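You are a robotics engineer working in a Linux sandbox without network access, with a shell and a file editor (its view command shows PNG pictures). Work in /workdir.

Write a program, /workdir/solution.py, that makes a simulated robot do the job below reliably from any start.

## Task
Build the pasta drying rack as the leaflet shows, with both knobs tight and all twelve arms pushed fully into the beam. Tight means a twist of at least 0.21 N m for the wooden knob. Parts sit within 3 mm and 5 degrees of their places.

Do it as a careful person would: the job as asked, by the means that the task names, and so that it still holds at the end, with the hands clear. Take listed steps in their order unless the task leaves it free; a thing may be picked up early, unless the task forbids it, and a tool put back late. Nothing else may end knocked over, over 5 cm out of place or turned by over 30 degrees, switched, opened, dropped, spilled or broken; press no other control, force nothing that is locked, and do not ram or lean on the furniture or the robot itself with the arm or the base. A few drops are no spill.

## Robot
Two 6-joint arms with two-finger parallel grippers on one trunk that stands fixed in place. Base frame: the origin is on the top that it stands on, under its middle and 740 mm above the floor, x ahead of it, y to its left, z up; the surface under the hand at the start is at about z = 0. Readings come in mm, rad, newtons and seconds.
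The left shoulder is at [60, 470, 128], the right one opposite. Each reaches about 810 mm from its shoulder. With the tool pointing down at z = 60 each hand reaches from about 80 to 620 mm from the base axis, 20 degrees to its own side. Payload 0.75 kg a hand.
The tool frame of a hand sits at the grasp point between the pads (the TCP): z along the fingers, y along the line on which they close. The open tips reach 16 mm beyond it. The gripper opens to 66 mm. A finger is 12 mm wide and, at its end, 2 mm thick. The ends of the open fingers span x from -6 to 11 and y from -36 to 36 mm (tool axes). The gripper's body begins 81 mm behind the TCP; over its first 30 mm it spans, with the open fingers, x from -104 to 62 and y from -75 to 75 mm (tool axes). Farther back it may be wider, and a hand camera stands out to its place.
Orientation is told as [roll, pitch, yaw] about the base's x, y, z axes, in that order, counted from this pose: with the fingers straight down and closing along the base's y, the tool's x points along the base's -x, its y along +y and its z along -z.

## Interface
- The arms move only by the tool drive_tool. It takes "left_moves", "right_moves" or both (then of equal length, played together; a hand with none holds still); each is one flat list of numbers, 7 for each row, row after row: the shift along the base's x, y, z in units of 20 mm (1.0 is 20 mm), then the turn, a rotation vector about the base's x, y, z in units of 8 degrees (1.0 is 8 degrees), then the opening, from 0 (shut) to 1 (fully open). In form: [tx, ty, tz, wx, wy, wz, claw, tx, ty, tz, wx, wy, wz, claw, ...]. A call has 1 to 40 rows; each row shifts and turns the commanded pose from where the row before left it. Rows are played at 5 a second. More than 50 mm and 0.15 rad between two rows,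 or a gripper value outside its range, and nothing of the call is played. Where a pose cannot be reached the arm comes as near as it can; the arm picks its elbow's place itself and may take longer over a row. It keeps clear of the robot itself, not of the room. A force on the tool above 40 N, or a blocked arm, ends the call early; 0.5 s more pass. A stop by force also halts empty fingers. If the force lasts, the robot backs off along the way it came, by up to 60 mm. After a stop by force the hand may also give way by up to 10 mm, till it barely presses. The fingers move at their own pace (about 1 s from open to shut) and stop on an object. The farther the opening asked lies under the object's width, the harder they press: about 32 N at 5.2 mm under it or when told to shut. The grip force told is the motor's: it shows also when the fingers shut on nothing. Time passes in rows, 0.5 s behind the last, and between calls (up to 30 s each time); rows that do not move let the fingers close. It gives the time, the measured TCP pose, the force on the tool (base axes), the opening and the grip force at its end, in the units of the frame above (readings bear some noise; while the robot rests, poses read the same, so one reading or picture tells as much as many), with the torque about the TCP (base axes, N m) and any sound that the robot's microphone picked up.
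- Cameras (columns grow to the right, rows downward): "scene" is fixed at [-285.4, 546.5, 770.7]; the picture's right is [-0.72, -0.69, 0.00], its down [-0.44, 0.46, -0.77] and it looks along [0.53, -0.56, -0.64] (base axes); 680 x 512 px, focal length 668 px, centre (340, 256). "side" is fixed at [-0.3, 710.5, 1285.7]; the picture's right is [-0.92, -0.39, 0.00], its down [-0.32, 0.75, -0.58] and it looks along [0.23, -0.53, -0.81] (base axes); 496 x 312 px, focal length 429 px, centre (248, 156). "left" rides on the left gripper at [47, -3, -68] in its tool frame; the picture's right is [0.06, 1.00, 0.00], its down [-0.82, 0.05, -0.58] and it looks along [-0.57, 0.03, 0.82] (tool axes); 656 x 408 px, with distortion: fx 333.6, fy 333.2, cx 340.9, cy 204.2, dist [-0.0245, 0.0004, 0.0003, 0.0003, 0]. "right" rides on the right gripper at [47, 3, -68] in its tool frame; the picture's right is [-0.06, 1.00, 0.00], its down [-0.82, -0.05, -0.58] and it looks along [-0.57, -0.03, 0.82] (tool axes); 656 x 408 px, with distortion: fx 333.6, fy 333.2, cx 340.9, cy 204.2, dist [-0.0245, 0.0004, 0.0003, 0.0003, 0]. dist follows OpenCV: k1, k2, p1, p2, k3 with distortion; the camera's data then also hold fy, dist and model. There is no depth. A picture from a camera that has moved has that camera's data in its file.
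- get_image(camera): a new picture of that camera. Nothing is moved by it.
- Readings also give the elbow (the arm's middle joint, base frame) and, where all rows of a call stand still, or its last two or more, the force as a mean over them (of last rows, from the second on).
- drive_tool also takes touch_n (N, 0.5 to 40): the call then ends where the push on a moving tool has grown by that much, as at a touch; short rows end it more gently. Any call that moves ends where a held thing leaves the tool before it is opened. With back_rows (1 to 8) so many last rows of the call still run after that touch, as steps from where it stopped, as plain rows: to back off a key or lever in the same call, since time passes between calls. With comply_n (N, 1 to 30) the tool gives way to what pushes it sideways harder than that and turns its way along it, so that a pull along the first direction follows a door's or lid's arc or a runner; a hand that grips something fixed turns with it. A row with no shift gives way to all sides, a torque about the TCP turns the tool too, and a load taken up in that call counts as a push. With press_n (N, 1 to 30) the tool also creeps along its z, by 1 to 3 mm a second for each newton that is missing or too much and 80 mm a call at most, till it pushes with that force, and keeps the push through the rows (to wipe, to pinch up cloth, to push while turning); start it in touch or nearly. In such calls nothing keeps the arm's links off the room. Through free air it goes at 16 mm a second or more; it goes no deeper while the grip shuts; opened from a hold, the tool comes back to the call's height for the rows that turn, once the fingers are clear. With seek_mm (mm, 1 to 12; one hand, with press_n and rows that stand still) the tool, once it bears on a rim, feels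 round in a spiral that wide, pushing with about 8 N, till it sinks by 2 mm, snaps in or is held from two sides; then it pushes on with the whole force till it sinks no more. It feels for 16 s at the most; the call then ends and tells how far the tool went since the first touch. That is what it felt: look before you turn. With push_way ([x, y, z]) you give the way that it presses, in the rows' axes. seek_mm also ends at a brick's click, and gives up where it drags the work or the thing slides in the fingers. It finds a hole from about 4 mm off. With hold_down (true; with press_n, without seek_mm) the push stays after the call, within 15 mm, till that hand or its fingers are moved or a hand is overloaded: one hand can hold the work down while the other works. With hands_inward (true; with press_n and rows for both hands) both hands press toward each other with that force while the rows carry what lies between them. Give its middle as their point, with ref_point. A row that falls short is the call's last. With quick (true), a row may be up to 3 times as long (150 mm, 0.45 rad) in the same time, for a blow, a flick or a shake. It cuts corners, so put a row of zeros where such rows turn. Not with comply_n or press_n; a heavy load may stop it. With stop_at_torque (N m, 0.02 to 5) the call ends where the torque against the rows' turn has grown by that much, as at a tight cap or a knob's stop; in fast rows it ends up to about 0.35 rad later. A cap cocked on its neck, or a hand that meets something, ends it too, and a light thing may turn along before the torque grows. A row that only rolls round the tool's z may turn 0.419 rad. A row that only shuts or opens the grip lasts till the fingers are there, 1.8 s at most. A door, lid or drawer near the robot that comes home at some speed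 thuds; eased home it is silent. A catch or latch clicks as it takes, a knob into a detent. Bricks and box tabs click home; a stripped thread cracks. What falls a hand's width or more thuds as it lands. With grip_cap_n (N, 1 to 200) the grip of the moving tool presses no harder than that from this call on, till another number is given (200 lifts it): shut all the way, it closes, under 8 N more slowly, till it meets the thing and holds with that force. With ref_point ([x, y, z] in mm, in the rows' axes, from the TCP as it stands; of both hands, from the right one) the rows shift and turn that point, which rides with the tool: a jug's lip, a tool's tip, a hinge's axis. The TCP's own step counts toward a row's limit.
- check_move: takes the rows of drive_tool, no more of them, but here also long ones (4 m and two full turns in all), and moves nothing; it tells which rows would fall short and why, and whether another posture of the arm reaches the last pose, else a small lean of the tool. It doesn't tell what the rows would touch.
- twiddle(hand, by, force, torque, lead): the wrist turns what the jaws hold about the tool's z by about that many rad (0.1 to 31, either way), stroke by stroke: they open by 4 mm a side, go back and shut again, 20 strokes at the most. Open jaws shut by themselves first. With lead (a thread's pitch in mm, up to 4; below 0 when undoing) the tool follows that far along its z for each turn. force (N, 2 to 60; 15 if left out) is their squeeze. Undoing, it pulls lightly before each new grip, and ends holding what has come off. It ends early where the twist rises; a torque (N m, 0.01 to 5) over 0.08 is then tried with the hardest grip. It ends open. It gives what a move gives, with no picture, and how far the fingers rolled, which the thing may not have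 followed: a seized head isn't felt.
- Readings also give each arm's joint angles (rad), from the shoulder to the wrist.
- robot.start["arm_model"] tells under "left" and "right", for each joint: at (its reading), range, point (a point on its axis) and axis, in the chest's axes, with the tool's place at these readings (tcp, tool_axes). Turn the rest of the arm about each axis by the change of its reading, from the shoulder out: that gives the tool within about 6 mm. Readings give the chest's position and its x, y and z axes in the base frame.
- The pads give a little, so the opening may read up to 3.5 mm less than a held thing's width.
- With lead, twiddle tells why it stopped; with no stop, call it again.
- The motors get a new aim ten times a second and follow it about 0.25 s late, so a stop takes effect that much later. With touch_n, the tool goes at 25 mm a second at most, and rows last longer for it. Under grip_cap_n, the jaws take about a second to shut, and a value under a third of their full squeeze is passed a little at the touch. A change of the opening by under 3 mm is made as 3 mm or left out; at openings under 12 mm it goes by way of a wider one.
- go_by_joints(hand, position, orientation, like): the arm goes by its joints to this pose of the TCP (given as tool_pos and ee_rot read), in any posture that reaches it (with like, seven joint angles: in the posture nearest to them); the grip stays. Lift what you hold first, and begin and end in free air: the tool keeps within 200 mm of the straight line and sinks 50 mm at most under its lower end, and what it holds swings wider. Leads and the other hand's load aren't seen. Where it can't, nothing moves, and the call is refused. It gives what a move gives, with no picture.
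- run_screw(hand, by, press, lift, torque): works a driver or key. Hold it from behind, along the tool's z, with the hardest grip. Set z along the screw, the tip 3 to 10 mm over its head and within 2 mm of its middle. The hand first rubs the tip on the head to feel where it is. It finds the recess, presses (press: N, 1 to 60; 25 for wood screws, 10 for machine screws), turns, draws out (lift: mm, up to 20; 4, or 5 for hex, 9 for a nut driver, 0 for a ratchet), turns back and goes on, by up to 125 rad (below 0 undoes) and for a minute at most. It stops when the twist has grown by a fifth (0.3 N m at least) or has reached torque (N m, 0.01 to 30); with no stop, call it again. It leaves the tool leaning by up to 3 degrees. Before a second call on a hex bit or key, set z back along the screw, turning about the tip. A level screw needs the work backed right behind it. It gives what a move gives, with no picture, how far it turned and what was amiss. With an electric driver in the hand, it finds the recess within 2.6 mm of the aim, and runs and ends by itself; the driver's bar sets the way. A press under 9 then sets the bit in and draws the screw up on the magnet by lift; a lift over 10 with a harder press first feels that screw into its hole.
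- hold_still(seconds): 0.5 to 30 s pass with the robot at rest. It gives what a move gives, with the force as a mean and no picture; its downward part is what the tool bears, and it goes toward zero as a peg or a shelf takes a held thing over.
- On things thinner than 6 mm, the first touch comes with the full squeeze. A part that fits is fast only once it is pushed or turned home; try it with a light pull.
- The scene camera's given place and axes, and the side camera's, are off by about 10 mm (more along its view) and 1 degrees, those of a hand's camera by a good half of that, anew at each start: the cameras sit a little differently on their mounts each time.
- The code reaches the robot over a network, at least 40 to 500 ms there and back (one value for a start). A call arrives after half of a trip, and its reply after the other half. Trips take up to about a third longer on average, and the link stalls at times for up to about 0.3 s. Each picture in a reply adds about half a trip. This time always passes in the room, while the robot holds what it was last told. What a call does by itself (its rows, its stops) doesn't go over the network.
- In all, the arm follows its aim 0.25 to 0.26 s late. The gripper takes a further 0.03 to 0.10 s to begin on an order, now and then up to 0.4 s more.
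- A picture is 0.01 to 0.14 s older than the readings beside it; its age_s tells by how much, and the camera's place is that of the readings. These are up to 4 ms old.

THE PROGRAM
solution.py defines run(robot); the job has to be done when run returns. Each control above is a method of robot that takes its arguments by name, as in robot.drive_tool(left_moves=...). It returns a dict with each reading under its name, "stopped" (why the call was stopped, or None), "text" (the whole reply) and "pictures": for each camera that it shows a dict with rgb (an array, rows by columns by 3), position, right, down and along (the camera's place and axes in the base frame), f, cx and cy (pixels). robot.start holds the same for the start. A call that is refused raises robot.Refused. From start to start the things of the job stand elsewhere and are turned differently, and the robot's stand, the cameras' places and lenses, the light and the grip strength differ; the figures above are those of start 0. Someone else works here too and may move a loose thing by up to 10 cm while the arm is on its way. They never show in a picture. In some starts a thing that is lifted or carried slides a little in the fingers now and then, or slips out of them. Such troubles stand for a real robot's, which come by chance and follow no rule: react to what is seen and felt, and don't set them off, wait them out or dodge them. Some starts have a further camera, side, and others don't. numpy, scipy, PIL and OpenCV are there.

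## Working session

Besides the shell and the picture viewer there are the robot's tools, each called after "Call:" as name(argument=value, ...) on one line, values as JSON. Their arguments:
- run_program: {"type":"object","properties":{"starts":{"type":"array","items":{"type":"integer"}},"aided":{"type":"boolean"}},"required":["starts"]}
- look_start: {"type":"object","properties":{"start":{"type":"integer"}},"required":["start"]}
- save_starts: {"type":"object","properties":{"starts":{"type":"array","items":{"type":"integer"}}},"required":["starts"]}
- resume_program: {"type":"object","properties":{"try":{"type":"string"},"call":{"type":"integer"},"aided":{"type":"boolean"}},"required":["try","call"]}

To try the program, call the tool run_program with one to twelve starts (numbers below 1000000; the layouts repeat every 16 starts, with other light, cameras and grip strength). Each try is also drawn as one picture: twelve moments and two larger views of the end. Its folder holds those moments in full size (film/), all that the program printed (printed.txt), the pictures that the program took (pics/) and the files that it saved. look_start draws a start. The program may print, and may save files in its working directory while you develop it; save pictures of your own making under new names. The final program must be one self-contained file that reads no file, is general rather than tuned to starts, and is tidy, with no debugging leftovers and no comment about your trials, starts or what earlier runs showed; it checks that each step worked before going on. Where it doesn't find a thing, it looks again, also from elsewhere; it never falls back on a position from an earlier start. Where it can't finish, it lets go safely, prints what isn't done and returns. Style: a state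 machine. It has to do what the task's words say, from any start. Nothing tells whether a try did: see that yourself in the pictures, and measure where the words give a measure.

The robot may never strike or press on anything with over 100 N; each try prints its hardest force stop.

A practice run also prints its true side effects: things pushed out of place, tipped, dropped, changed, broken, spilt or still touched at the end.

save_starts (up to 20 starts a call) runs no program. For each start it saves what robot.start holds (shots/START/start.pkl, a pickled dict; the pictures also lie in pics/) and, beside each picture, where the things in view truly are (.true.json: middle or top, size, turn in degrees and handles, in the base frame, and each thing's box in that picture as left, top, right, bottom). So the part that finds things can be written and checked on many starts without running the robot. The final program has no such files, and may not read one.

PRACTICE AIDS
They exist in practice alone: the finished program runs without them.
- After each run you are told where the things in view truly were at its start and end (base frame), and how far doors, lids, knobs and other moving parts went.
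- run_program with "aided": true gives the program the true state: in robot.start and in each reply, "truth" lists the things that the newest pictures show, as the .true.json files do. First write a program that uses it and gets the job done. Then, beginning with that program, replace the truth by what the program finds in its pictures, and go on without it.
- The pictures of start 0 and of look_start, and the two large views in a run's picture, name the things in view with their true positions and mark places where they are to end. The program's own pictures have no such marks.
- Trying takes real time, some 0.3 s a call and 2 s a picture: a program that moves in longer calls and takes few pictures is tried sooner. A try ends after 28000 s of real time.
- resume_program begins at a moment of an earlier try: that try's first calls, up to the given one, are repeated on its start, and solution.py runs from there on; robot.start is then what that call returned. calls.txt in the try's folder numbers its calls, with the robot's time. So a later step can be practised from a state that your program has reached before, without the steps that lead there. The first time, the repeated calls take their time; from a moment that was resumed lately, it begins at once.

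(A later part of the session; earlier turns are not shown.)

```bash
cd /workdir; cat src/c_match.py src/d_arm.py
```

```text
from b_shapes import *  # dev


# ---------------------------------------------------------------- fitting shapes to pictures

class View:
    """A picture freed of lens distortion, with maps of its edges."""

    BINS = 8

    def __init__(self, picture):
        self.f = float(picture['f'])
        self.centre = np.array([picture['cx'], picture['cy']], float) - 0.5
        rgb = np.ascontiguousarray(picture['rgb'], dtype=np.uint8)
        self.h, self.w = rgb.shape[:2]
        if picture.get('dist') is not None:
            ideal = np.array([[self.f, 0, self.centre[0]], [0, self.f, self.centre[1]], [0, 0, 1]])
            real = ideal.copy()
            real[1, 1] = picture.get('fy', self.f)
            maps = cv2.initUndistortRectifyMap(real, np.array(picture['dist'], float), None, ideal,
                                               (self.w, self.h), cv2.CV_32FC1)
            rgb = cv2.remap(rgb, *maps, cv2.INTER_CUBIC, borderMode=cv2.BORDER_REPLICATE)
        self.rgb = rgb
        self.given = pose(Rotation.from_matrix(
            np.array([picture['right'], picture['down'], picture['along']], float).T).as_matrix(), picture['position'])
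        self.smooth = cv2.GaussianBlur(rgb.astype(np.float32), (0, 0), 0.7)
        self.floor = 0.2 * float(np.percentile(self.smooth[::4, ::4], 80)) + 2
        self.hidden = np.zeros((self.h, self.w), bool)
        self.maps = {}

    def project(self, points):
        return points[..., :2] / np.maximum(points[..., 2:], 1.0) * self.f + self.centre

    def rays(self, pixels):
        pixels = np.asarray(pixels, float)
        return np.concatenate([(pixels - self.centre) / self.f, np.ones(pixels.shape[:-1] + (1,))], -1)

    def shows(self, pixels, border=4):
        u, v = np.round(pixels).astype(int).T
        inside = (u >= border) & (u < self.w - border) & (v >= border) & (v < self.h - border)
        return inside & ~self.hidden[np.clip(v, 0, self.h - 1), np.clip(u, 0, self.w - 1)]

    def colours(self, pixels):
        flat = pixels.reshape(len(pixels), -1, 2).astype(np.float32)
        found = cv2.remap(self.smooth, flat, None, cv2.INTER_CUBIC, borderMode=cv2.BORDER_REPLICATE)
        return found.reshape(pixels.shape[:-1] + (3,))

    def edge_map(self, reach):
        """For each edge direction, how strong an edge lies within about `reach` pixels."""
        if not self.maps:
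            tone = np.log(cv2.GaussianBlur(self.smooth, (0, 0), 0.8) + self.floor)
            gx, gy = (cv2.Sobel(tone, cv2.CV_32F, *d, scale=1 / 8) for d in ((1, 0), (0, 1)))
            xx, yy, xy = (gx * gx).mean(2), (gy * gy).mean(2), (gx * gy).mean(2)
            power = np.hypot(xx - yy, 2 * xy) + 1e-12
            strength = power / (power + 0.02 ** 2) * np.sqrt(power / cv2.dilate(power, np.ones((3, 3))))
            strength[self.hidden] = 0
            cos2, sin2 = (xx - yy) / power, 2 * xy / power
            self.maps[0] = [(strength * np.maximum(cos2 * np.cos(a) + sin2 * np.sin(a), 0) ** 4).astype(np.float32)
                            for a in np.arange(self.BINS) * 2 * np.pi / self.BINS]
        if reach not in self.maps:
            kernel = np.ones((reach // 2 * 2 + 1,) * 2)
            stack = np.array([cv2.GaussianBlur(cv2.dilate(m, kernel), (0, 0), 0.5 * reach) for m in self.maps[0]])
            stack[:, self.hidden] = stack[:, [0, -1], :] = stack[:, :, [0, -1]] = 0.3
            self.maps[reach] = stack
        return self.maps[reach]

    def edges_near(self, pixels, normals, polarity, reach):
        """Offsets along the normals, and strengths, of the edges that cross them."""
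        offsets = np.arange(-reach - 1, reach + 1.01, 0.5)
        tangents = normals[:, ::-1] * [1, -1]
        grid = (pixels[:, None, None] + offsets[None, :, None, None] * normals[:, None, None]
                + np.array([-1.4, 0, 1.4])[None, None, :, None] * tangents[:, None, None])
        profile = self.colours(grid).mean(2)
        slope = profile[:, 2:] - profile[:, :-2]
        size = np.sqrt((slope ** 2).mean(2))
        size[slope.sum(2) * polarity[:, None] > 0] = 0
        before, here, after = size[:, :-2], size[:, 1:-1], size[:, 2:]
        place = offsets[2:-2] + 0.25 * (after - before) / np.maximum(2 * here - before - after, 1e-6)
        contrast = ((slope[:, 1:-1] / (profile[:, 2:-2] + self.floor)) ** 2).mean(2)
        peak = (here > before) & (here >= after)
        return np.where(peak, place, 99.0), peak * contrast / (contrast + 0.025 ** 2)


def blocked(shape, eye, points, slack=0.6):
    """Whether the shape's solids stand between the eye and each point (all in the shape's axes)."""
    rays = points - eye
    rays[np.abs(rays) < 1e-9] = 1e-9
    out = np.zeros(len(points), bool)
    for low, high in shape.boxes:
        t0, t1 = (low + slack - eye) / rays, (high - slack - eye) / rays
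        enter, leave = np.minimum(t0, t1).max(1), np.maximum(t0, t1).min(1)
        out |= (enter < leave) & (enter < 1) & (leave > 0)
    for a, b, radius in shape.rods:
        axis = unit(b - a)
        along, start = rays @ axis + 1e-9, (eye - a) @ axis
        across, offset = rays - along[:, None] * axis, eye - a - start * axis
        qa, qb = (across ** 2).sum(1) + 1e-9, across @ offset
        root = np.sqrt(np.maximum(qb ** 2 - qa * (offset @ offset - (radius - slack) ** 2), 0))
        t0, t1 = (slack - start) / along, (norm(b - a) - slack - start) / along
        enter = np.maximum((-qb - root) / qa, np.minimum(t0, t1))
        leave = np.minimum((-qb + root) / qa, np.maximum(t0, t1))
        out |= (enter < leave) & (enter < 1) & (leave > 0)
    return out


def outline_points(shape, eye, f, spacing=4.0):
    """Points on the edges that face the eye: places, tangents, dark sides and edge numbers."""
    groups = []

    def straight(a, b, dark):
        ra, rb = norm(a - eye), norm(b - eye)
        count = min(int(norm((a - eye) / ra - (b - eye) / rb) * f / spacing), 70)
        if count >= 1:
            t = (np.arange(count) + 1) / (count + 1)
            t = t * ra / (t * ra + (1 - t) * rb)
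            groups.append((a + t[:, None] * (b - a), np.tile(unit(b - a), (count, 1)), np.tile(dark, (count, 1))))

    for a, b, n1, n2, dark in shape.lines:
        if max(n1 @ (eye - a), n2 @ (eye - a)) >= 0:
            straight(a, b, dark)
    for a, b, ra, rb in shape.cones:
        axis = unit(b - a)
        height = (eye - a) @ axis
        toward = eye - a - height * axis
        lean = (ra + (rb - ra) * height / norm(b - a)) / max(norm(toward), 1e-6)
        if abs(lean) < 1:
            for s in (-1, 1):
                out = lean * unit(toward) + s * np.sqrt(1 - lean ** 2) * skew(axis) @ unit(toward)
                straight(a + ra * out, b + rb * out, np.zeros(3))
    for centre, axis, radius, slopes, hole in shape.rings:
        if hole and axis @ unit(eye - centre) < 0.2:
            continue
        count = int(np.clip(2 * np.pi * radius * f / norm(eye - centre) / 3, 8, 48))
        angle = np.arange(count) * 2 * np.pi / count
        u = unit(skew(axis) @ [0.6, 0.5, 0.62])
        out = np.outer(np.cos(angle), u) + np.outer(np.sin(angle), skew(axis) @ u)
        one, two = (np.cos(s) * (out @ (eye - centre) - radius) + np.sin(s) * axis @ (eye - centre) > 0 for s in slopes)
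        out = out[one | two if slopes[1] - slopes[0] > 1 else one ^ two]   # a blunt edge shows only in the outline
        groups.append((centre + radius * out, out @ skew(axis).T, -out * hole))
    if not groups:
        return np.zeros((0, 3)), np.zeros((0, 3)), np.zeros((0, 3)), np.zeros(0, int)
    points, tangents, dark = (np.concatenate(part) for part in zip(*groups))
    return points, tangents, dark, np.repeat(np.arange(len(groups)), [len(g[0]) for g in groups])


class Outline:
    """The visible edge points of a shape at pose T in a camera's axes, and how they move with T."""

    def __init__(self, view, shape, T, others=()):
        eye = inv(T)[:3, 3]
        points, tangents, dark, edge = outline_points(shape, eye, view.f)
        seen = apply(T, points)
        keep = (seen[:, 2] > 25) & view.shows(view.project(seen)) & ~blocked(shape, eye, points)
        for other, back in others:
            keep[keep] = ~blocked(other, back[:3, 3], apply(back, seen[keep]), 0.2)
        self.points, self.edge, seen = points[keep], edge[keep], seen[keep]
        self.count = len(seen)
        self.pixels = view.project(seen)
        self.bias = np.hypot(0.22, 0.13 * view.f / seen[:, 2])   # pixels by which a whole edge may show amiss
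        lens = np.zeros((self.count, 2, 3))
        lens[:, 0, 0] = lens[:, 1, 1] = view.f / seen[:, 2]
        lens[:, :, 2] = -view.f * seen[:, :2] / seen[:, 2:] ** 2
        lens = lens @ T[:3, :3]
        self.motion = np.concatenate([lens, np.cross(self.points[:, None], lens)], 2)
        along = np.einsum('nij,nj->ni', lens, tangents[keep])
        self.normals = along[:, ::-1] * [-1, 1] / np.maximum(norm(along, axis=1, keepdims=True), 1e-9)
        self.polarity = np.sign(np.einsum('ni,nij,nj->n', self.normals, lens, dark[keep]))
        self.jacobian = np.einsum('ni,nij->nj', self.normals, self.motion)


class Fit:
    """A fitted pose T, with the measurement `rows @ xi = values` about it."""

    def __init__(self, T, rows=None, values=None, count=0, support=0.0, score=-np.inf):
        self.T, self.rows, self.values = T, rows, values
        self.count, self.support, self.score = count, support, score


def root(covariance):
    values, vectors = np.linalg.eigh(covariance)
    return vectors * np.sqrt(np.maximum(values, 1e-14))


def search(view, shape, T, covariance, others, rng, keep=3):
    """The best distinct poses of an annealed random search within the covariance."""
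    outline = Outline(view, shape, T, others)
    if outline.count < 8:
        return []
    pick = rng.permutation(outline.count)[:220]
    scale = root(covariance)
    motion = (outline.motion[pick] @ scale).reshape(-1, 6)
    _, sizes, axes = np.linalg.svd(motion / np.sqrt(len(pick)), full_matrices=False)
    if sizes[0] < 1.0:
        return []
    scale, motion = scale @ axes.T, (motion @ axes.T).astype(np.float32)
    normals = outline.normals[pick]
    bins = np.round(np.arctan2(normals[:, 1], normals[:, 0]) / np.pi * View.BINS).astype(int) % View.BINS
    origin = (outline.pixels[pick] + 0.5).astype(np.float32)
    tries = rng.normal(size=(3000 if sizes[0] > 8 else 800, 6)) * np.where(sizes > 1, 1.3, 0.5)
    for reach in [r for r in (12, 6, 6, 3, 3, 1, 1) if r <= max(sizes[0], 3)]:
        pixels = (origin + (tries.astype(np.float32) @ motion.T).reshape(len(tries), -1, 2)).astype(np.int32)
        votes = view.edge_map(reach)[bins, np.clip(pixels[..., 1], 0, view.h - 1),
                                     np.clip(pixels[..., 0], 0, view.w - 1)].mean(1)
        ranked = tries[np.argsort(0.004 * (tries ** 2).sum(1) - votes)[:300]]
        best = []
        while len(ranked) and len(best) < 10:
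            best.append(ranked[0])
            ranked = ranked[norm((ranked - ranked[0]) * sizes, axis=1) > max(reach, 3)]
        jitter = rng.normal(size=(len(best), 70, 6)) * np.minimum(0.5 * reach / sizes, 0.5)
        jitter[:, 0] = 0
        tries = (np.array(best)[:, None] + jitter).reshape(-1, 6)
    return [T @ step(scale @ z) for z in best[:keep]]


def refine(view, shape, start, expected, covariance, others):
    """Draws the shape's edges onto the picture's, from a pose within a few pixels."""
    T, pull = start, np.linalg.inv(covariance)
    for reach, widths in ((7, (3.0, 2.2, 1.6)), (4, (1.5, 1.1, 0.9)), (3, (0.8, 0.7, 0.7))):
        outline = Outline(view, shape, T, others)
        if outline.count < 8:
            return Fit(T)
        places, strengths = view.edges_near(outline.pixels, outline.normals, outline.polarity, reach)
        J, xi, prior = outline.jacobian, np.zeros(6), between(T, expected)
        for width in widths:
            votes = strengths ** 2 * np.exp(-0.5 * ((places - (J @ xi)[:, None]) / width) ** 2)
            total = votes.sum(1)
            aim, trust = (votes * places).sum(1) / (total + 1e-12), total / (total + 0.1)
            shared = np.bincount(outline.edge, trust)[outline.edge]
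            weight = trust / (0.45 ** 2 + outline.bias ** 2 * shared)
            xi = np.linalg.solve(J.T @ (weight[:, None] * J) + pull, J.T @ (weight * aim) + pull @ prior)
        T = T @ step(xi)
    hit = (strengths * np.exp(-0.5 * (places - (J @ xi)[:, None]) ** 2 / (0.9 + 2 * outline.bias[:, None] ** 2))).max(1)
    support = float(np.minimum(hit / 0.5, 1).mean())
    off = between(expected, T)
    fit = Fit(T, np.sqrt(weight)[:, None] * J, np.sqrt(weight) * (aim - J @ xi), outline.count, support,
              (support + hit.mean() - 0.6) * outline.count / (outline.count + 25) - 0.006 * off @ pull @ off)
    fit.outline, fit.residual, fit.trust, fit.hit = outline, aim - J @ xi, trust, hit  # dev
    return fit


def match(view, shape, expected, covariance, others=()):
    """The pose of a shape in a camera's axes that suits both the picture and the expectation."""
    starts = search(view, shape, expected, covariance, others, np.random.default_rng(0))
    fits = [refine(view, shape, start, expected, covariance, others) for start in starts + [expected]]
    return max(fits, key=lambda fit: fit.score)
from c_match import *  # dev


# ---------------------------------------------------------------- an arm's kinematics, from its shoulder

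AXES = np.array([EZ, EY, EY, EX, EY, EX])
CROSS = np.array([skew(axis) for axis in AXES])
OFFSETS = np.array([(0, 0, 0), (0, 0, 0), (59.55, 0, 300), (300, 0, 0), (0, 0, 0), (0, 0, 0)])
FLANGE = pose(ry(np.pi / 2), (199.7, 0, 0))
LOW = np.array([-2.9, -1.6, 0.52, -2.9, 0.25, -2.9])
HIGH = np.array([2.9, 1.17, 2.95, 2.9, 2.14, 2.9])


def links(q):
    """The poses of the six links, for one posture or a stack of them."""
    angle = (np.asarray(q) - [0, 0, np.pi / 2, 0, 0, 0])[..., None, None]
    T = np.zeros(angle.shape[:-2] + (4, 4))
    T[..., :3, :3] = np.eye(3) + np.sin(angle) * CROSS + (1 - np.cos(angle)) * (CROSS @ CROSS)
    T[..., :3, 3], T[..., 3, 3] = OFFSETS, 1
    for j in range(1, 6):
        T[..., j, :, :] = T[..., j - 1, :, :] @ T[..., j, :, :]
    return T


def fk(q):
    return links(q)[..., 5, :, :] @ FLANGE


def ik(T):
    """The elbow-up posture with the wrist bent forward, for one tool pose or a stack of them."""
    x, y, z = np.moveaxis(T[..., :3, 3] - FLANGE[0, 3] * T[..., :3, 2], -1, 0)
    upper, fore, crank = norm(OFFSETS[2]), norm(OFFSETS[3]), np.arctan2(OFFSETS[2, 0], OFFSETS[2, 2])
    bend = np.arccos(np.clip((x * x + y * y + z * z - upper ** 2 - fore ** 2) / (2 * upper * fore), -1, 1))
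    lean = np.arctan2(np.hypot(x, y), z) - np.arctan2(fore * np.sin(bend), upper + fore * np.cos(bend))
    q = np.stack([np.arctan2(y, x), lean - crank, bend + crank] + [0 * x] * 3, -1)
    M = np.swapaxes(links(q)[..., 2, :3, :3], -1, -2) @ T[..., :3, :3] @ FLANGE[:3, :3].T
    q[..., 3] = np.arctan2(M[..., 1, 0], -M[..., 2, 0])
    q[..., 4] = np.arccos(np.clip(M[..., 0, 0], -1, 1))
    q[..., 5] = np.arctan2(M[..., 0, 1], M[..., 0, 2])
    return q


def leeway(q):
    """How far the joint nearest to the end of its range is from there."""
    return np.minimum(q - LOW, HIGH - q).min(-1)


def jacobian(q):
    """How the tool moves, in its own axes, with each joint."""
    L = links(q)
    tool = L[5] @ FLANGE
    axes = np.einsum('jab,jb->ja', L[:, :3, :3], AXES)
    return np.concatenate([np.cross(axes, tool[:3, 3] - L[:, :3, 3]) @ tool[:3, :3], axes @ tool[:3, :3]], 1).T
```

```bash
cd /workdir; cat src/e_belief.py src/f_hand.py src/g_room.py
```

```text
from d_arm import *  # dev


# ---------------------------------------------------------------- what is known of where things are

class Node:
    """An estimated pose, given in the axes of its parent (or of the base frame)."""

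    def __init__(self, T, parent=None):
        self.T, self.parent, self.index = T, parent, None

    def motion(self):
        return np.eye(6)

    def nudge(self, xi):
        self.T = self.T @ step(xi)

    @property
    def world(self):
        return self.T if self.parent is None else self.parent.world @ self.T

    @property
    def place(self):
        return self.world[:3, 3]


class Linkage(Node):
    """An arm from shoulder to tool. What is estimated is how far its joint readings are off."""

    def __init__(self, parent):
        super().__init__(np.eye(4), parent)
        self.q, self.offsets = np.zeros(6), np.zeros(6)

    def read(self, q):
        self.q, self.T = q, fk(q + self.offsets)

    def motion(self):
        return jacobian(self.q + self.offsets)

    def nudge(self, xi):
        self.offsets = self.offsets + xi
        self.read(self.q)


class Belief:
    """One Kalman filter over a tree of poses: arms, cameras and parts."""

    def __init__(self):
        self.nodes, self.P = [], np.zeros((0, 0))

    def add(self, node, covariance):
        node.index = slice(len(self.P), len(self.P) + 6)
        self.nodes.append(node)
        self.P = np.pad(self.P, (0, 6))
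        self.loosen(node, covariance)
        return node

    def loosen(self, node, covariance):
        self.P[node.index, node.index] += covariance

    def fade(self, node, keep, covariance):
        """Forgets part of what is known of a node, towards the given covariance."""
        self.P[node.index] *= keep
        self.P[:, node.index] *= keep
        self.loosen(node, (1 - keep ** 2) * covariance)

    def reset(self, node, T, covariance, parent=None):
        node.T, node.parent = T, parent
        self.fade(node, 0.0, covariance)

    def locate(self, node):
        """A node's pose in the base frame, and how it moves with the state."""
        if node is None:
            return np.eye(4), np.zeros((6, len(self.P)))
        T, J = self.locate(node.parent)
        J = adjoint(inv(node.T)) @ J
        J[:, node.index] += node.motion()
        return T @ node.T, J

    def relative(self, origin, node):
        (A, JA), (B, JB) = self.locate(origin), self.locate(node)
        T = inv(A) @ B
        return T, JB - adjoint(inv(T)) @ JA

    def predict(self, origin, node):
        T, J = self.relative(origin, node)
        return T, J @ self.P @ J.T

    def attach(self, node, parent):
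        """From now on the node rides with another parent."""
        T, J = self.relative(parent, node)
        node.T, node.parent = pose(rmat(rvec(T[:3, :3])), T[:3, 3]), parent
        self.P[node.index] = J @ self.P
        self.P[:, node.index] = self.P @ J.T

    def innovation(self, origin, node, fit, noise):
        T, J = self.relative(origin, node)
        axes, rows = np.linalg.qr(fit.rows)
        H = rows @ J
        return H, axes.T @ fit.values - rows @ between(fit.T, T), np.eye(len(H)) + rows @ noise @ rows.T + H @ self.P @ H.T

    def surprise(self, origin, node, fit, noise):
        """The squared Mahalanobis distance of a measurement from what is expected."""
        _, miss, S = self.innovation(origin, node, fit, noise)
        return float(miss @ np.linalg.solve(S, miss))

    def measure(self, origin, node, fit, noise):
        H, miss, S = self.innovation(origin, node, fit, noise)
        gain = np.linalg.solve(S, H @ self.P).T
        change = gain @ miss
        self.P -= gain @ S @ gain.T
        self.P = (self.P + self.P.T) / 2 + np.diag((0.03 * change) ** 2)   # room for the error of linearising
        for each in self.nodes:
            each.nudge(change[each.index])

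    def tell(self, origin, node, T, covariance):
        """Takes in that the node is at pose T from the origin."""
        self.measure(origin, node, Fit(T, np.linalg.inv(root(covariance)), np.zeros(6)), np.zeros((6, 6)))


def turned(covariance, R):
    """A pose covariance given in outer axes, in those of a thing whose orientation is R."""
    A = adjoint(pose(R.T))
    return A @ covariance @ A.T
from e_belief import *  # dev


# ---------------------------------------------------------------- the hands

OPEN = 66.0                                                   # the widest gap between the fingers
LEVERS = np.array([520, 520, 430, 200, 220, 120])              # mm that the hand sweeps per radian of each joint
STIFFNESS = np.array([43, 265, 227, 10, 37, 10.4]) * 1000     # N mm per radian
SLACK = spread(0.7, 0.2)                                       # what the model of an arm leaves unexplained


class Trouble(Exception):
    """A step did not go as it should."""


def travel(a, b):
    return norm((a - b) * LEVERS, axis=-1)


def sag(q):
    """How far each joint's aim has to lead it to bear the arm's weight."""
    L = links(q)
    axes, origins = np.einsum('...jab,jb->...ja', L[..., :3, :3], AXES), L[..., :3, 3]
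    gripper = origins[..., 5:, :] + 90 * L[..., 5:, :3, 0]
    moments = np.cross(axes, gripper - origins)[..., 2]
    moments[..., 1] += 0.8 * np.cross(axes[..., 1, :], origins[..., 2, :])[..., 2]
    return moments * [0, 0.5, 0.5, 1.2, 0.6, 0] * DEG / 300


def play(q):
    """How far friction lets each joint trail its aim. The shoulder's grows with its load."""
    return np.array([0.17, 0.33, 0.38, 0.15, 0.18, 0.22]) * DEG + np.abs(sag(q)) * [0, 0.5, 0, 0, 0, 0]


ARM_BALLS = {1: [(0, 0, z, 50) for z in range(135, 301, 55)],
             2: [(0, 0, 0, 62)] + [(x, 0, 0, 55) for x in range(60, 301, 60)],
             4: [(45, 0, 0, 46)]}
BODY_BALLS = [(0, -35, -98, 33), (0, 0, -110, 40), (0, 35, -98, 33), (53, 0, -76, 16), (32, 0, -88, 14),
              (-50, 0, -122, 24), (-82, 0, -110, 35)]
FINGER_BALLS = [(1, 1.5, 13, 3), (6, 1.5, 13, 3), (0, 3.5, 6, 4.5), (7, 3.5, 6, 4.5), (-2, 5.5, -3, 6), (7, 5.5, -3, 6),
                (-4, 9, -15, 8.5), (7, 9, -15, 8.5), (-7, 13, -30, 12), (6, 13, -30, 12), (0, 18, -55, 23), (0, 22, -85, 25)]


class Hand:
    """One arm with its gripper and camera: its readings, its estimated pose and the rows that move it."""

    def __init__(self, name, belief, start):
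        self.name, self.belief = name, belief
        self.side = 1 if name == 'left' else -1
        self.stand = belief.add(Node(shift(60, 470 * self.side, 128)), spread((5, 5, 3), 0.4))
        self.linkage = belief.add(Linkage(self.stand), np.diag(np.square(np.array([1.2, 0.6, 0.6, 2.5, 1.8, 2.2]) * DEG)))
        self.tool = belief.add(Node(np.eye(4), self.linkage), SLACK)
        self.read(start)
        mount = inv(self.tool.world) @ View(start['pictures'][name]).given
        self.camera = belief.add(Node(mount, self.tool), spread((3.5, 3.5, 6), 0.45))
        self.opening, self.load = OPEN, None
        self.forget_aim()
        self.samples += 8

    @property
    def q(self):
        return self.linkage.q

    def read(self, reply):
        def reading(key):
            return np.array(reply[f'{self.name}_{key}'], float)

        q = reading('joint angles')[[0, 1, 3, 4, 5, 6]] * [-self.side, 1, 1, -self.side, 1, -self.side]
        told = pose(Rotation.from_euler('xyz', reading('ee_rot')).as_matrix() @ ry(np.pi),
                    reading('tool_pos') - (60, 470 * self.side, 128))
        weights = np.array([1, 1, 1, 200, 200, 200]) / 300
        J = weights[:, None] * jacobian(q)
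        q = q + np.linalg.solve(J.T @ J + np.eye(6), J.T @ (weights * between(fk(q), told)))
        moved = travel(q, self.q)
        if moved > 1.2:
            keep = 0.85 * np.exp(-moved / 500)
            self.tool.T = step(keep * between(np.eye(4), self.tool.T))
            self.belief.fade(self.tool, keep, SLACK)
        else:
            self.belief.fade(self.tool, 0.98, SLACK)
        self.linkage.read(q)
        self.gap, self.force, self.torque = float(reading('finger_gap')), reading('ft_force'), reading('torque')

    def posture(self, T):
        """The joint readings at which the tool truly is at T (one pose or a stack)."""
        return ik(inv(self.stand.T) @ T @ inv(self.tool.T)) - self.linkage.offsets

    def pose_at(self, q):
        return self.stand.T @ fk(q + self.linkage.offsets) @ self.tool.T

    def line(self, A, B):
        """Postures along the straight way between two tool poses."""
        xi = between(A, B)
        count = int(max(norm(xi[:3]) / 10, norm(xi[3:]) / 0.05)) + 2
        return self.posture(np.array([A @ step(t * xi) for t in np.linspace(0, 1, count)]))

    def balls(self, q, gap, extra=()):
        """Centres, for each of a stack of postures, and radii of balls that fill arm, gripper and fingers."""
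        L = self.stand.T @ links(q + self.linkage.offsets)
        fingers = [(x, s * (gap / 2 + y), z, r) for x, y, z, r in FINGER_BALLS for s in (-1, 1)]
        groups = [(L[:, j], np.array(balls, float)) for j, balls in ARM_BALLS.items()]
        groups.append((L[:, 5] @ FLANGE @ self.tool.T, np.array(BODY_BALLS + fingers + list(extra))))
        centres = [balls[:, :3] @ np.swapaxes(T[:, :3, :3], 1, 2) + T[:, None, :3, 3] for T, balls in groups]
        return np.concatenate(centres, 1), np.concatenate([balls[:, 3] for _, balls in groups])

    def forget_aim(self):
        """The robot has set its aim to about where the arm stands."""
        self.aim, self.course = self.q + sag(self.q), self.q.copy()
        self.way, self.push, self.samples = np.zeros(6), np.zeros(6), np.full(6, 0.3)

    def learn_aim(self, before):
        """Where the joints come to rest after a move through free air tells what the robot's aim truly is."""
        telling = (np.abs(self.q - before) * LEVERS > 4) & (np.abs(self.way) == 1)
        self.samples = np.minimum(self.samples + telling, 25)
        self.aim = self.aim - telling * (self.aim - self.q - sag(self.q) - self.way * play(self.q)) / self.samples

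    def leads(self, q, force, point=(0, 0, 0)):
        """How far each joint's aim has to lead it for a point of the tool to exert the force."""
        pull = self.pose_at(q)[:3, :3].T @ force
        return jacobian(q + self.linkage.offsets).T @ np.concatenate([pull, np.cross(point, pull)]) / STIFFNESS

    @property
    def twist(self):
        """The torque (N m) exerted about the fingers' axis: the mean of what the wrist's lag and its motor tell."""
        lag = (self.aim - self.q - play(self.q))[5]
        return (lag * STIFFNESS[5] / 1000 - self.torque @ self.tool.world[:3, 2]) / 2

    def aims(self, path, force=None, point=(0, 0, 0)):
        """The aims that lead the arm through these postures, ahead of its sag and friction.

        In free air they start from where the arm truly is. With a force, to be exerted at a point of the tool by
        the end, they carry on the course of the aims before, from which a touch may have kept the arm."""
        corners = [self.q if force is None and not self.push.any() else self.course] + list(path)
        fine = np.concatenate([np.linspace(a, b, int(travel(a, b) / 5) + 2 + 6 // len(path))[1:]
                               for a, b in zip(corners, corners[1:])])
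        bias = self.aim - corners[0] - sag(corners[0]) - self.way * play(corners[0]) - self.push
        push = np.zeros(6) if force is None else self.leads(fine[-1], force, point)
        aims, last = [self.aim], corners[0]
        for q, trail, lead in zip(fine, play(fine), sag(fine) + np.linspace(self.push, push, len(fine) + 1)[1:]):
            self.way = np.clip(self.way + (q - last) * LEVERS / 0.8, -1, 1)
            bias = bias * np.exp(-travel(q, last) / 300)
            aims.append(q + lead + self.way * trail + bias)
            last = q
        self.aim, self.course, self.push = aims[-1], fine[-1], push
        return np.array(aims)

    def easing(self, force=(0, 0, 0)):
        """The aims that take all push but this force off the arm where it stands."""
        self.course, self.way, self.push = self.q.copy(), np.zeros(6), self.leads(self.q, force)
        aims = np.linspace(self.aim, self.q + sag(self.q) + self.push, 8)
        self.aim = aims[-1]
        return aims

    def rows(self, aims, speed, least=0):
        """Rows for drive_tool that go through these aims, `least` of them or more."""
        T = fk(aims)
        turns = np.arccos(np.clip((np.einsum('nij,nij->n', T[1:, :3, :3], T[:-1, :3, :3]) - 1) / 2, -1, 1))
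        effort = np.max([norm(np.diff(T[:, :3, 3], axis=0), axis=1) / 46, turns / 0.138,
                         np.abs(np.diff(aims, axis=0)).max(1) / 0.22], 0)
        done = np.concatenate([[0], np.cumsum(effort + 1e-9)])
        count = max(int(done[-1] / speed) + 1, least - 2)
        single = count == 1 and done[-1] < 0.3 and not least
        paces = np.array([1] if single else [0.5] + [1] * (count - 1) + [0.5, 0.15])
        marks = np.concatenate([[0], np.cumsum(paces)]) * done[-1] / paces.sum()
        T = fk(np.array([np.interp(marks, done, aim) for aim in aims.T]).T)
        return [self.row(B[:3, 3] - A[:3, 3], rvec(B[:3, :3] @ A[:3, :3].T)) for A, B in zip(T, T[1:])]

    def row(self, move=(0, 0, 0), turn=(0, 0, 0)):
        return [float(v) for v in (*np.divide(move, 20), *np.divide(turn, 8 * DEG), self.opening / OPEN)]
from f_hand import *  # dev
from scipy.sparse.csgraph import dijkstra


# ---------------------------------------------------------------- the room, and ways through it

COUNTS = {'base': 1, 'beam': 1, 'post': 2, 'foot': 2, 'arm': 12, 'knob': 2}
MARGIN = 20.0   # mm to keep from everything on a free move


class Part(Node):
    """A thing on the table. Once it is fitted, `seat` tells where."""

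    def __init__(self, kind, T, parent):
        super().__init__(T, parent)
        self.kind, self.seat = kind, None

    @property
    def shape(self):
        return SHAPES[self.kind]

    def balls(self, T):
        balls = self.shape.balls()
        return np.column_stack([apply(T, balls[:, :3]), balls[:, 3]])


class Solids:
    """Rounded boxes and balls to keep clear of."""

    def __init__(self):
        self.items, self.balls = [], np.zeros((0, 4))

    def arm(self, hand, postures=()):
        centres, radii = hand.balls(np.array([hand.q, *postures]), hand.gap)
        self.balls = np.column_stack([centres.reshape(-1, 3), np.tile(radii, len(centres))])
        return self

    def box(self, low, high, T=np.eye(4), radius=0.0):
        self.items.append((inv(T @ shift(*np.add(low, high) / 2)), np.subtract(high, low) / 2, radius))

    def rod(self, a, b, radius):
        axis = unit(np.subtract(b, a))
        across = unit(np.cross(axis, [0.6, 0.5, 0.62]))
        self.box((0, 0, 0), (norm(np.subtract(b, a)), 0, 0), pose(np.array([axis, across, np.cross(axis, across)]).T, a), radius)

    def part(self, shape, T):
        for low, high in shape.boxes:
            self.box(low, high, T)
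        for a, b, radius in shape.rods:
            inset = min(radius, norm(b - a) / 2 - 1) * unit(b - a)
            self.rod(*apply(T, [a + inset, b - inset]), 1.1 * radius)

    def distance(self, centres, radii):
        """The least distance of the balls from the solids, for each set of centres."""
        least = np.full(centres.shape[:-1], 500.0)
        for back, half, radius in self.items:
            out = np.abs(centres @ back[:3, :3].T + back[:3, 3]) - half
            least = np.minimum(least, np.sqrt((np.maximum(out, 0) ** 2).sum(-1)) + np.minimum(out.max(-1), 0) - radius)
        if len(self.balls):
            others, sizes = self.balls[:, :3], self.balls[:, 3]
            squares = (centres ** 2).sum(-1)[..., None] + (others ** 2).sum(-1) - 2 * centres @ others.T
            least = np.minimum(least, (np.sqrt(np.maximum(squares, 0)) - sizes).min(-1))
        return (least - radii).min(-1)


class Room:
    """Everything that has been found, and what that leaves free for the arms."""

    def __init__(self, start):
        self.belief = Belief()
        self.hands = [Hand(name, self.belief, start) for name in ('left', 'right')]
        self.cameras = {hand.name: hand.camera for hand in self.hands}
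        self.cameras['scene'] = self.belief.add(Node(View(start['pictures']['scene']).given), spread((8, 8, 16), 0.9))
        self.parts, self.lost, self.leaflet, self.trays = [], [], None, []
        self.back_wall, self.right_wall, self.left_bound = 800.0, -760.0, 345.0

    def other(self, hand):
        return self.hands[hand is self.hands[0]]

    def all(self, kind):
        return [part for part in self.parts if part.kind == kind]

    def missing(self, kind):
        return COUNTS[kind] - len(self.all(kind))

    def forget(self, part):
        """The part is no longer where it was."""
        self.parts.remove(part)
        self.lost.append((part.kind, part.place))

    @property
    def base(self):
        return self.all('base')[0]

    def fixtures(self):
        """Walls, the robot's own stands, the leaflet, the trays and the neighbouring work place."""
        solids = Solids()
        solids.box((self.back_wall, -2000, -100), (2000, 2000, 2000))
        solids.box((-2000, -2000, -100), (2000, self.right_wall, 2000))
        for x, y, z in ((200, self.left_bound, 40), (200, 500, 150), (470, 440, 270)):
            solids.box((x, y, -100), (2000, 2000, z))
        solids.rod((0, 0, 0), (0, 0, 50), 52)
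        solids.rod((0, 0, 50), (-180, 0, 585), 32)
        for hand in self.hands:
            x, y, _ = hand.stand.place
            solids.rod((x, y, 0), (x, y, 70), 75)
            solids.box((x - 200, y - 85, -20), (x + 85, y + 85, 0), radius=22)
        if self.leaflet is not None:
            solids.box((0, -212, 0), (6, 212, 302), self.leaflet.world @ pose(ry(30 * DEG)))
            solids.box((0, -212, 0), (190, 212, 4), self.leaflet.world)
        for T in self.trays:
            for x in (-45, 45):
                solids.box((x - 5, -125, -19), (x + 5, 125, -2), T)
        return solids

    def obstacles(self, skip=(), table=True, fixtures=True):
        solids = self.fixtures() if fixtures else Solids()
        if table:
            solids.box((-2000, -2000, -500), (2000, 2000, 0))
        for part in self.parts:
            if part not in skip:
                solids.part(part.shape, part.world)
        return solids

    def route(self, hand, goal):
        """Postures that lead freely to the goal: the shortest way over a random road map, checked as needed."""
        solids = self.obstacles([hand.load]).arm(self.other(hand))
        extra = () if hand.load is None else hand.load.balls(hand.load.T)
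        gap, ends = max(hand.gap, hand.opening), np.array([hand.q, goal])
        at_ends = solids.distance(*hand.balls(ends, gap, extra))

        def free(q):
            needed = np.minimum((at_ends - 2 + 0.12 * travel(q[:, None], ends)).min(1), MARGIN)
            return solids.distance(*hand.balls(q, gap, extra)) >= needed

        def passable(a, b):
            q = np.linspace(a, b, int(travel(a, b) / 14) + 2)
            return free(q[::5]).all() and free(q).all()

        if passable(*ends):
            return [goal]
        rng = np.random.default_rng(0)
        for count, scatter in ((120, 0.25), (300, 0.6)):
            raised = hand.posture(np.array([shift(z=z) @ T for T in hand.pose_at(ends) for z in (40, 90, 160, 240)]))
            drawn = ends[0] + rng.uniform(-0.1, 1.1, (count, 1)) * (ends[1] - ends[0]) + rng.normal(0, scatter, (count, 6))
            drawn[:, 1] -= rng.uniform(0, 0.6, count)
            stops = np.clip(np.concatenate([raised, drawn]), LOW, HIGH)
            stops = np.concatenate([ends, stops[free(stops)]])
            lengths, checked = travel(stops[:, None], stops) + 30, set()
            for _ in range(150):
                total, before = dijkstra(lengths, indices=1, return_predecessors=True)
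                if not np.isfinite(total[0]):
                    break
                way = [0]
                while way[-1] != 1:
                    way.append(before[way[-1]])
                for a, b in zip(way, way[1:]):
                    if (a, b) not in checked and not passable(stops[a], stops[b]):
                        lengths[a, b] = lengths[b, a] = np.inf
                        break
                    checked.add((a, b))
                else:
                    return list(stops[way[1:]])
        raise Trouble(f'no free way for the {hand.name} arm')
```

```bash
cd /workdir; cat src/h_sight.py src/i_motion.py
```

```text
from g_room import *  # dev


# ---------------------------------------------------------------- finding and following parts in pictures

SIZES = {'base': (270, 70, 30), 'beam': (270, 40, 26), 'post': (215, 30, 30), 'foot': (160, 30, 30),
         'arm': (150, 10, 24), 'knob': (25, 25, 22)}
DARK_KINDS = ('foot', 'beam')
RESTS = {'base': [shift(z=15)],
         'beam': [shift(z=13), pose(rx(np.pi / 2), (0, 0, 20))],
         'post': [shift(8, 0, 15), pose(rz(np.pi), (-8, 0, 15))],
         'foot': [pose(rx(k * np.pi / 2), (0, 0, 15)) for k in range(4)],
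         'arm': [shift(z=19), shift(z=5)],
         'knob': [shift(z=11)]}
FINGER_MASK = np.array([(8.7, 0, 15.9), (8.7, 1.8, 15.9), (18, 22.5, -30.4), (18, 70, -30.4), (-23.5, 70, -44.4),
                        (-23.5, 6.1, -44.4), (-1.5, 0, 15.9)])
FIT_NOISE = spread(0.15, 0.08)
CELL = 2.5   # mm, of the maps that show the table from above


def flat(T, mm, degrees):
    """The covariance, in its own axes, of a thing at T that may have slid and turned on the table."""
    return turned(spread((mm, mm, 0.01), (0.001, 0.001, degrees)), T[:3, :3])


class Sight(View):
    """A picture together with what is known of the room."""

    def __init__(self, room, name, picture):
        super().__init__(picture)
        self.room, self.belief, self.camera = room, room.belief, room.cameras[name]
        self.name = name  # dev
        self.tones = None
        mask = np.zeros((self.h, self.w), np.uint8)
        back = inv(self.camera.world)
        balls = [(np.linspace((0, 0, 20), (-180, 0, 585), 30), np.r_[50, 45, 40, np.full(27, 30)])]
        for hand in room.hands:
            if hand.camera is self.camera:
                for side in (-1, 1):
                    corners = apply(inv(self.camera.T), (FINGER_MASK + (0, hand.gap / 2, 0)) * (1, side, 1))
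                    cv2.fillPoly(mask, [np.round(self.project(corners)).astype(np.int32)], 1)
            else:
                (centres,), radii = hand.balls(hand.q[None], hand.gap)
                balls.append((centres, radii))
        for centres, radii in balls:
            for centre, radius in zip(apply(back, centres), radii):
                if centre[2] > radius:
                    across = unit(np.cross(centre, EX))
                    rim = [centre + 1.05 * radius * rmat(a * unit(centre)) @ across for a in np.arange(10) * np.pi / 5]
                    cv2.fillConvexPoly(mask, np.round(self.project(np.array(rim))).astype(np.int32), 1)
        self.hidden = cv2.dilate(mask, np.ones((7, 7))) > 0

    # -- following what is known

    def screens(self, shape, T, part=None):
        """The other parts that may hide some of a shape at T."""
        camera = self.camera.world
        points = apply(T, outline_points(shape, inv(T)[:3, 3], self.f, 10.0)[0])
        backs = [(other.shape, inv(other.world) @ camera) for other in self.room.parts if other is not part]
        return [(other, back) for other, back in backs if blocked(other, back[:3, 3], apply(back, points), -6).any()]

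    def share(self, shape, T, part=None):
        """How many points of the shape's outline show, and what share of all that is."""
        eye = inv(T)[:3, 3]
        whole = np.count_nonzero(~blocked(shape, eye, outline_points(shape, eye, self.f)[0]))
        count = Outline(self, shape, T).count and Outline(self, shape, T, self.screens(shape, T, part)).count
        return count, count / max(whole, 1)

    def follow(self, part, doubt=None):
        """Takes in where a known part shows. True if it is there, False if not, None if the picture can't tell.

        `doubt` is a node and a covariance: how that node may have moved since it was last seen."""
        T, J = self.belief.relative(self.camera, part)
        count, share = self.share(part.shape, T, part)
        if count < 12 or (count < 24 and share < 0.5):
            return None
        covariance, screens = J @ self.belief.P @ J.T + 4 * FIT_NOISE, self.screens(part.shape, T, part)
        noise = self.noise(part.kind, T)
        fit = match(self, part.shape, T, covariance, screens)
        steady = fit.support > 0.6 and self.belief.surprise(self.camera, part, fit, noise) < 30
        if doubt is not None:
            node, moved = doubt
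            wider = match(self, part.shape, T, covariance + J[:, node.index] @ moved @ J[:, node.index].T, screens)
            if wider.support > 0.7 and (not steady or (wider.score > fit.score + 0.03
                                                       and self.belief.surprise(self.camera, part, wider, noise) > 25)):
                self.belief.loosen(node, moved)
                fit, steady = wider, True
        note('follow', self, part, fit, T, steady, fit is not None and doubt is not None and fit is wider)  # dev
        if steady:
            self.belief.measure(self.camera, part, fit, noise)
        return steady or (False if share > 0.3 and fit.support <= 0.6 else None)

    def noise(self, kind, T):
        """The errors that all edges of a fitted shape share."""
        ray = T[:3, :3].T @ T[:3, 3]
        blur = 0.3 * norm(ray) / self.f
        covariance, scale = FIT_NOISE + spread(blur, 0), (0.2 + blur) / SIZES.get(kind, [40])[0]
        if kind == 'leaflet':
            covariance = spread(3, 2)
        covariance[:3, :3] += np.outer(ray, ray) * scale ** 2
        return covariance

    def follow_all(self, parts):
        """Follows the parts, those that show best first."""
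        back = inv(self.camera.world)
        ranked = sorted(parts, key=lambda part: -Outline(self, part.shape, back @ part.world).count)
        return {part: self.follow(part) for part in ranked}

    def follow_fingers(self, hand):
        """Takes in where the fingers show to their own camera."""
        hidden, self.hidden = self.hidden, np.zeros_like(self.hidden)
        T, covariance = self.belief.predict(hand.camera, hand.tool)
        fit = match(self, finger_shape(hand.gap), T, covariance + FIT_NOISE)
        self.hidden, self.maps = hidden, {}
        note('fingers', self, hand, fit, T)  # dev
        if fit.support > 0.7:
            self.belief.measure(hand.camera, hand.tool, fit, spread(0.3, 0.2))

    # -- finding what is not known

    def from_above(self, image, x, y, z):
        """The image's values at points of the room, and whether each of them shows."""
        points = apply(inv(self.camera.world), np.stack(np.broadcast_arrays(x, y, z), -1))
        pixels = self.project(points).astype(np.float32)
        shown = self.shows(pixels.reshape(-1, 2), 1).reshape(pixels.shape[:-1]) & (points[..., 2] > 30)
        return cv2.remap(image, pixels, None, cv2.INTER_LINEAR), shown

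    def tone(self):
        """Each pixel's lightness, warmth and yellowness, compared with the table's."""
        if self.tones is None:
            colours = cv2.GaussianBlur(self.smooth, (0, 0), 0.8) + 1
            samples, shown = self.from_above(colours, *np.mgrid[0:620:6, -600:330:6], 0)
            samples = samples[shown] if shown.sum() > 50 else colours[~self.hidden]
            redness = samples[:, 0] / samples[:, 1]
            relative = colours / np.median(samples[redness > 0.88 * np.percentile(redness, 70)], 0)
            light = relative.mean(2)
            self.tones = np.log(light), relative @ [1, 0, -1] / (light + 0.15), relative @ [-0.62, 1, -0.38] / (light + 0.15)
        return self.tones

    def likeness(self, kind):
        """How much each pixel looks like the wood of this kind of part, from 0 to 1."""
        light, warmth, yellow = self.tone()
        if kind in DARK_KINDS:
            image = np.clip(-yellow / 0.045, -0.3, 1.2)
        else:
            image = (np.clip(yellow / 0.025, -0.5, 1.2) + np.clip(light / 0.45, -0.2, 1)) / 2
        return np.where((warmth > -0.3) & (np.abs(yellow) < 0.2), image, 0).astype(np.float32)

    def silhouette(self, shape, T):
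        mask = np.zeros((self.h, self.w), np.uint8)
        points = apply(T, outline_points(shape, inv(T)[:3, 3], self.f)[0])
        points = points[points[:, 2] > 30]
        if len(points) > 2:
            cv2.fillConvexPoly(mask, cv2.convexHull(np.round(self.project(points)).astype(np.int32)), 1)
        return mask

    def unexplained(self, kind):
        """The likeness of all that is not a known thing."""
        image, back = self.likeness(kind), inv(self.camera.world)
        for part in self.room.parts + [self.room.leaflet] * (self.room.leaflet is not None):
            image[cv2.dilate(self.silhouette(part.shape, back @ part.world), np.ones((3, 3))) > 0] = 0
        return image

    def filled(self, kind, T, image):
        """The share of a part at T that has the colour it should."""
        pixels = self.project(apply(T, SHAPES[kind].balls()[:, :3]))
        u, v = np.round(pixels[self.shows(pixels)]).astype(int).T
        return float((cv2.blur(image, (3, 3))[v, u] > 0.25).mean()) if len(u) else 0.0

    def spill(self, kind, T, image):
        """The share of what lies round a part at T that has the part's colour too."""
        inside = self.silhouette(SHAPES[kind], T)
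        ring = (cv2.dilate(inside, np.ones((11, 11))) > cv2.dilate(inside, np.ones((7, 7)))) & ~self.hidden
        return float((cv2.blur(image, (3, 3))[ring] > 0.55 * np.median(image[inside > 0])).mean())

    def find_walls(self):
        """The table ends where its redness does."""
        redness = np.log((self.smooth[..., 0] + 4) / (self.smooth[..., 1] + 4))
        behind = 620 if self.room.leaflet is None else self.room.leaflet.place[0] + 100
        for wall, (x, y) in (('back_wall', np.mgrid[behind:950:2, -600:400:6]),
                             ('right_wall', np.mgrid[-540:-880:-2, 100:640:4][::-1])):
            values, shown = self.from_above(redness, x, y, 0)
            values = cv2.blur(values, (1, 7))
            drop = (np.clip(values[:-8] - values[8:], -0.15, 0.15) * (shown[:-8] & shown[8:])).mean(1)
            if drop.max() > 0.008:
                setattr(self.room, wall, float((x if wall == 'back_wall' else y)[np.argmax(drop) + 4, 0]))

    def find_leaflet(self):
        """The white sheet that leans behind the kit."""
        light, warmth, _ = self.tone()
        white = ((light > 0.3) & (warmth < -0.28)).astype(np.float32)
        x, y = (v.reshape(-1, 1) for v in np.mgrid[350:750:8, -500:250:8])
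        across, up = (v.ravel() for v in np.meshgrid([-235, -195, -100, 0, 100, 195, 235], [-0.1, 0.04, 0.3, 0.6, 0.95, 1.1]))
        inside = (np.abs(across) < 210) & (up > 0) & (up < 1)
        values, shown = self.from_above(white, x + 148.5 * up, y + across, 257 * up + 0 * x)
        votes = ((values - 0.5) * shown) @ np.where(inside, 1.0, -1.0)
        best = np.argmax(votes)
        T = shift(x[best, 0], y[best, 0])
        fit = self.try_pose('leaflet', T, 12, 3)
        if fit.support > 0.55:
            self.room.leaflet = self.enter('leaflet', fit, T)

    def candidates(self, kind, image, most):
        """Poses on the table at which a patch of the part's size and tone shows."""
        room, (length, width, height) = self.room, SIZES[kind]
        x, y = np.mgrid[-40:room.back_wall + 20:CELL, room.right_wall - 30:room.left_bound + 60:CELL]
        values, shown = self.from_above(image, x, y, height - 6)
        values, middle = values * shown, np.array([x.mean(), y.mean()])
        size = int(np.hypot(*values.shape))
        inner = [int(v / CELL / 2) * 2 + 1 for v in (width, length)]
        outer = [v + 8 for v in inner]
        found = []
        for angle in np.arange(-np.pi / 2, np.pi / 2, np.pi if kind == 'knob' else 5 * DEG):
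            R = rz(angle)[:2, :2]
            warp = np.column_stack([R[::-1, ::-1], ((np.array(values.shape) - 1) / 2 - R @ [size / 2, size / 2])[::-1]])
            chart = cv2.warpAffine(values, warp, (size, size), flags=cv2.INTER_LINEAR | cv2.WARP_INVERSE_MAP)
            score = (cv2.blur(chart, inner) - cv2.blur(chart, outer)) / (1 - np.prod(inner) / np.prod(outer))
            body, aside = cv2.blur(chart, inner), inner[0] + 2
            score = np.minimum(score, 1.5 * (body - np.maximum(np.roll(body, aside, 1), np.roll(body, -aside, 1))))
            for i, j in zip(*np.nonzero((score > 0.25) & (score == cv2.dilate(score, np.ones((9, 9)))))):
                found.append((score[i, j], pose(rz(angle), (*(middle + R @ [i - size / 2, j - size / 2] * CELL), 0))))
        kept = []
        for _, T in sorted(found, key=lambda each: -each[0]):
            if len(kept) < most and all((np.abs(between(K, T)[:2]) > (0.6 * length, width + 8)).any() for K in kept):
                kept.append(T)
        return kept

    def try_pose(self, kind, T, mm, degrees):
        """Fits a part that shows near where it would if it rested at T."""
        camera, doubt = self.belief.predict(None, self.camera)
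        seen = inv(camera) @ T
        tilt = np.sqrt(np.trace(doubt[3:, 3:]) / 3)
        ray = seen[:3, :3].T @ seen[:3, 3]
        covariance = flat(T, mm, degrees) + spread(0.2, tilt / DEG)
        covariance[:3, :3] += np.outer(ray, ray) * tilt ** 2
        return match(self, SHAPES[kind], seen, covariance, self.screens(SHAPES[kind], seen))

    def enter(self, kind, fit, rest):
        """Makes a newly found part known. It lies as high and as level as the pose `rest`."""
        part = self.belief.add(Part(kind, rest, None), flat(rest, 60, 0.1 if kind == 'knob' else 20) + spread(0.15, 0.05))
        self.belief.measure(self.camera, part, fit, self.noise(kind, fit.T))
        return part

    def discover(self, kinds, tumbled=False):
        """Looks for the parts of these kinds that are not known yet."""
        for kind in filter(self.room.missing, kinds):
            image = self.unexplained(kind)
            for T in self.candidates(kind, image, self.room.missing(kind) + 3):
                rests = [T @ rest for rest in (RESTS[kind] if tumbled or kind == 'post' else RESTS[kind][:1])]
                fit, rest = max(((self.try_pose(kind, rest, 5, 2.5), rest) for rest in rests), key=lambda each: each[0].score)
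                note('candidate', self, kind, fit, rest, image)  # dev
                if self.convincing(kind, fit, image):
                    self.room.parts.append(self.enter(kind, fit, rest))
                    if not self.room.missing(kind):
                        break

    def convincing(self, kind, fit, image):
        """Whether a fit has the edges and the colour of a part, in full view and where nothing else is."""
        centres = apply(self.camera.world @ fit.T, SHAPES[kind].balls()[:, :3])
        return (fit.support > 0.8 and self.filled(kind, fit.T, image) > 0.8 and self.share(SHAPES[kind], fit.T)[1] > 0.85
                and self.spill(kind, fit.T, image) < (0.1 if kind == 'knob' else 0.25)
                and self.room.obstacles(table=False, fixtures=False).distance(centres, 0.0) > 0)
from h_sight import *  # dev


# ---------------------------------------------------------------- moving and looking

BEST_RAY = unit([0, -0.2, 1])   # where in its picture a hand camera sees past the fingers best


def frame(z, y):
    """The orientation with this z axis and a y axis near the given one."""
    z = unit(z)
    x = unit(np.cross(y, z))
    return np.array([x, np.cross(z, x), z]).T


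class Body:
    """The robot's controls, kept in step with what is known of the room."""

    def __init__(self, robot):
        self.robot, self.room = robot, Room(robot.start)
        self.belief = self.room.belief

    def call(self, control, **arguments):
        try:
            reply = getattr(self.robot, control)(**arguments)
        except self.robot.Refused as refusal:
            raise Trouble(f'{control} was refused: {refusal}')
        for hand in self.room.hands:
            hand.read(reply)
        return reply

    def drive(self, rows):
        """Plays the rows of one hand, or equally many of both."""
        for first in range(0, max(map(len, rows.values())), 40):
            reply = self.call('drive_tool', **{f'{hand.name}_moves': sum(rows[hand][first:first + 40], []) for hand in rows})
            if reply['stopped']:
                for hand in rows:
                    hand.forget_aim()
                raise Trouble(reply['stopped'])

    def steer(self, aims, speed):
        """Leads one hand, or both in step, through their aims."""
        least = max(len(hand.rows(aims[hand], speed, 3)) for hand in aims) if len(aims) > 1 else 0
        self.drive({hand: hand.rows(aims[hand], speed, least) for hand in aims})

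    def move(self, hand, path, speed=1.0, force=None, point=(0, 0, 0)):
        before = hand.q
        self.steer({hand: hand.aims(path, force, point)}, speed)
        if force is None:
            note('  residual', hand.name, (hand.aim - hand.q - sag(hand.q) - hand.way * play(hand.q)) / DEG, hand.way, hand.q)  # dev
            hand.learn_aim(before)

    def ease(self, *hands, force=(0, 0, 0)):
        self.steer({hand: hand.easing(force) for hand in hands}, 0.25)

    def go(self, hand, goal):
        """Takes the arm to a posture, round all obstacles."""
        self.move(hand, self.room.route(hand, goal))

    def glide(self, hand, T, speed=0.4):
        """Takes the tool straight to a pose."""
        path = hand.line(hand.tool.world, T)
        if np.abs(np.diff(np.vstack([hand.q, path]), axis=0)).max() > 1:
            raise Trouble(f'the {hand.name} wrist cannot follow')
        self.move(hand, path[1:], speed)

    def press(self, hand, T, force=(0, 0, 0), point=(0, 0, 0), speed=0.12):
        """Steers the tool to a pose while it may be in touch with something, to bear on that with the force."""
        self.move(hand, hand.line(hand.pose_at(hand.course), T)[1:], speed, force, point)

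    def settle(self, hand, T, tolerance=1.0, point=(0, 0, 0), tries=5):
        """Corrects the tool's pose till a point that rides with it is within the tolerance. Gives what is left."""
        for left in range(tries, -1, -1):
            miss = between(hand.tool.world @ shift(*point), T @ shift(*point))
            error = max(norm(miss[:3]), 60 * norm(miss[3:]))
            note('settle', hand, miss, T)  # dev
            if error < tolerance or not left:
                return error
            self.move(hand, [hand.posture(T)], 0.3)

    def roll(self, hand, angle, pace=0.4):
        """Turns the wrist alone."""
        count = int(abs(angle) / pace) + 1
        turn = fk(hand.aim)[:3, 2] * angle / count
        hand.aim, hand.course = (q + angle * np.eye(6)[5] for q in (hand.aim, hand.course))
        self.drive({hand: [hand.row(turn=turn)] * count})

    def grip(self, hand, opening):
        hand.opening = opening
        self.drive({hand: [hand.row()]})

    def photograph(self, name):
        return Sight(self.room, name, self.robot.get_image(camera=name)['pictures'][name])

    def face(self, hand, point, distance, **options):
        """Points the hand's camera at a point, if it can."""
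        posture = self.vantage(hand, point, distance, **options)
        if posture is not None:
            self.go(hand, posture)
        return posture is not None

    def vantage(self, hand, point, distance, way=-EZ, unlike=None, beside=()):
        """A free posture from which the hand's camera sees the point, looking about along `way`.

        The wrist is turned `unlike` it is in that posture, and the other arm has room for the postures `beside`."""
        rng = np.random.default_rng(1)
        ways = np.array([unit(way + rng.normal(0, scatter, 3)) for scatter in np.linspace(0, 0.6, 900)])
        ranges = distance * (1 + 0.7 * rng.uniform(size=len(ways)) ** 3)
        mount = inv(hand.camera.T @ pose(frame(BEST_RAY, EY)))
        q = hand.posture(np.array([pose(frame(d, rng.normal(size=3)), point - r * d) for d, r in zip(ways, ranges)]) @ mount)
        able = leeway(q) > 0.05
        q, ways, ranges = q[able], ways[able], ranges[able]
        cost = travel(q, hand.q) / 2500 + 1.5 * norm(ways - unit(way), axis=1) ** 2 + ranges / distance
        if unlike is not None:
            cost += np.maximum(0, 1.2 - np.abs(q - unlike)[:, 5])
        solids = self.room.obstacles([hand.load]).arm(self.room.other(hand), beside)
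        cost += 1.5 * (solids.distance(point - np.linspace(40, ranges, 30).T[..., None] * ways[:, None], 8.0) < 0)
        good = solids.distance(*hand.balls(q, OPEN)) > MARGIN + 10
        return q[good][np.argmin(cost[good])] if good.any() else None
```

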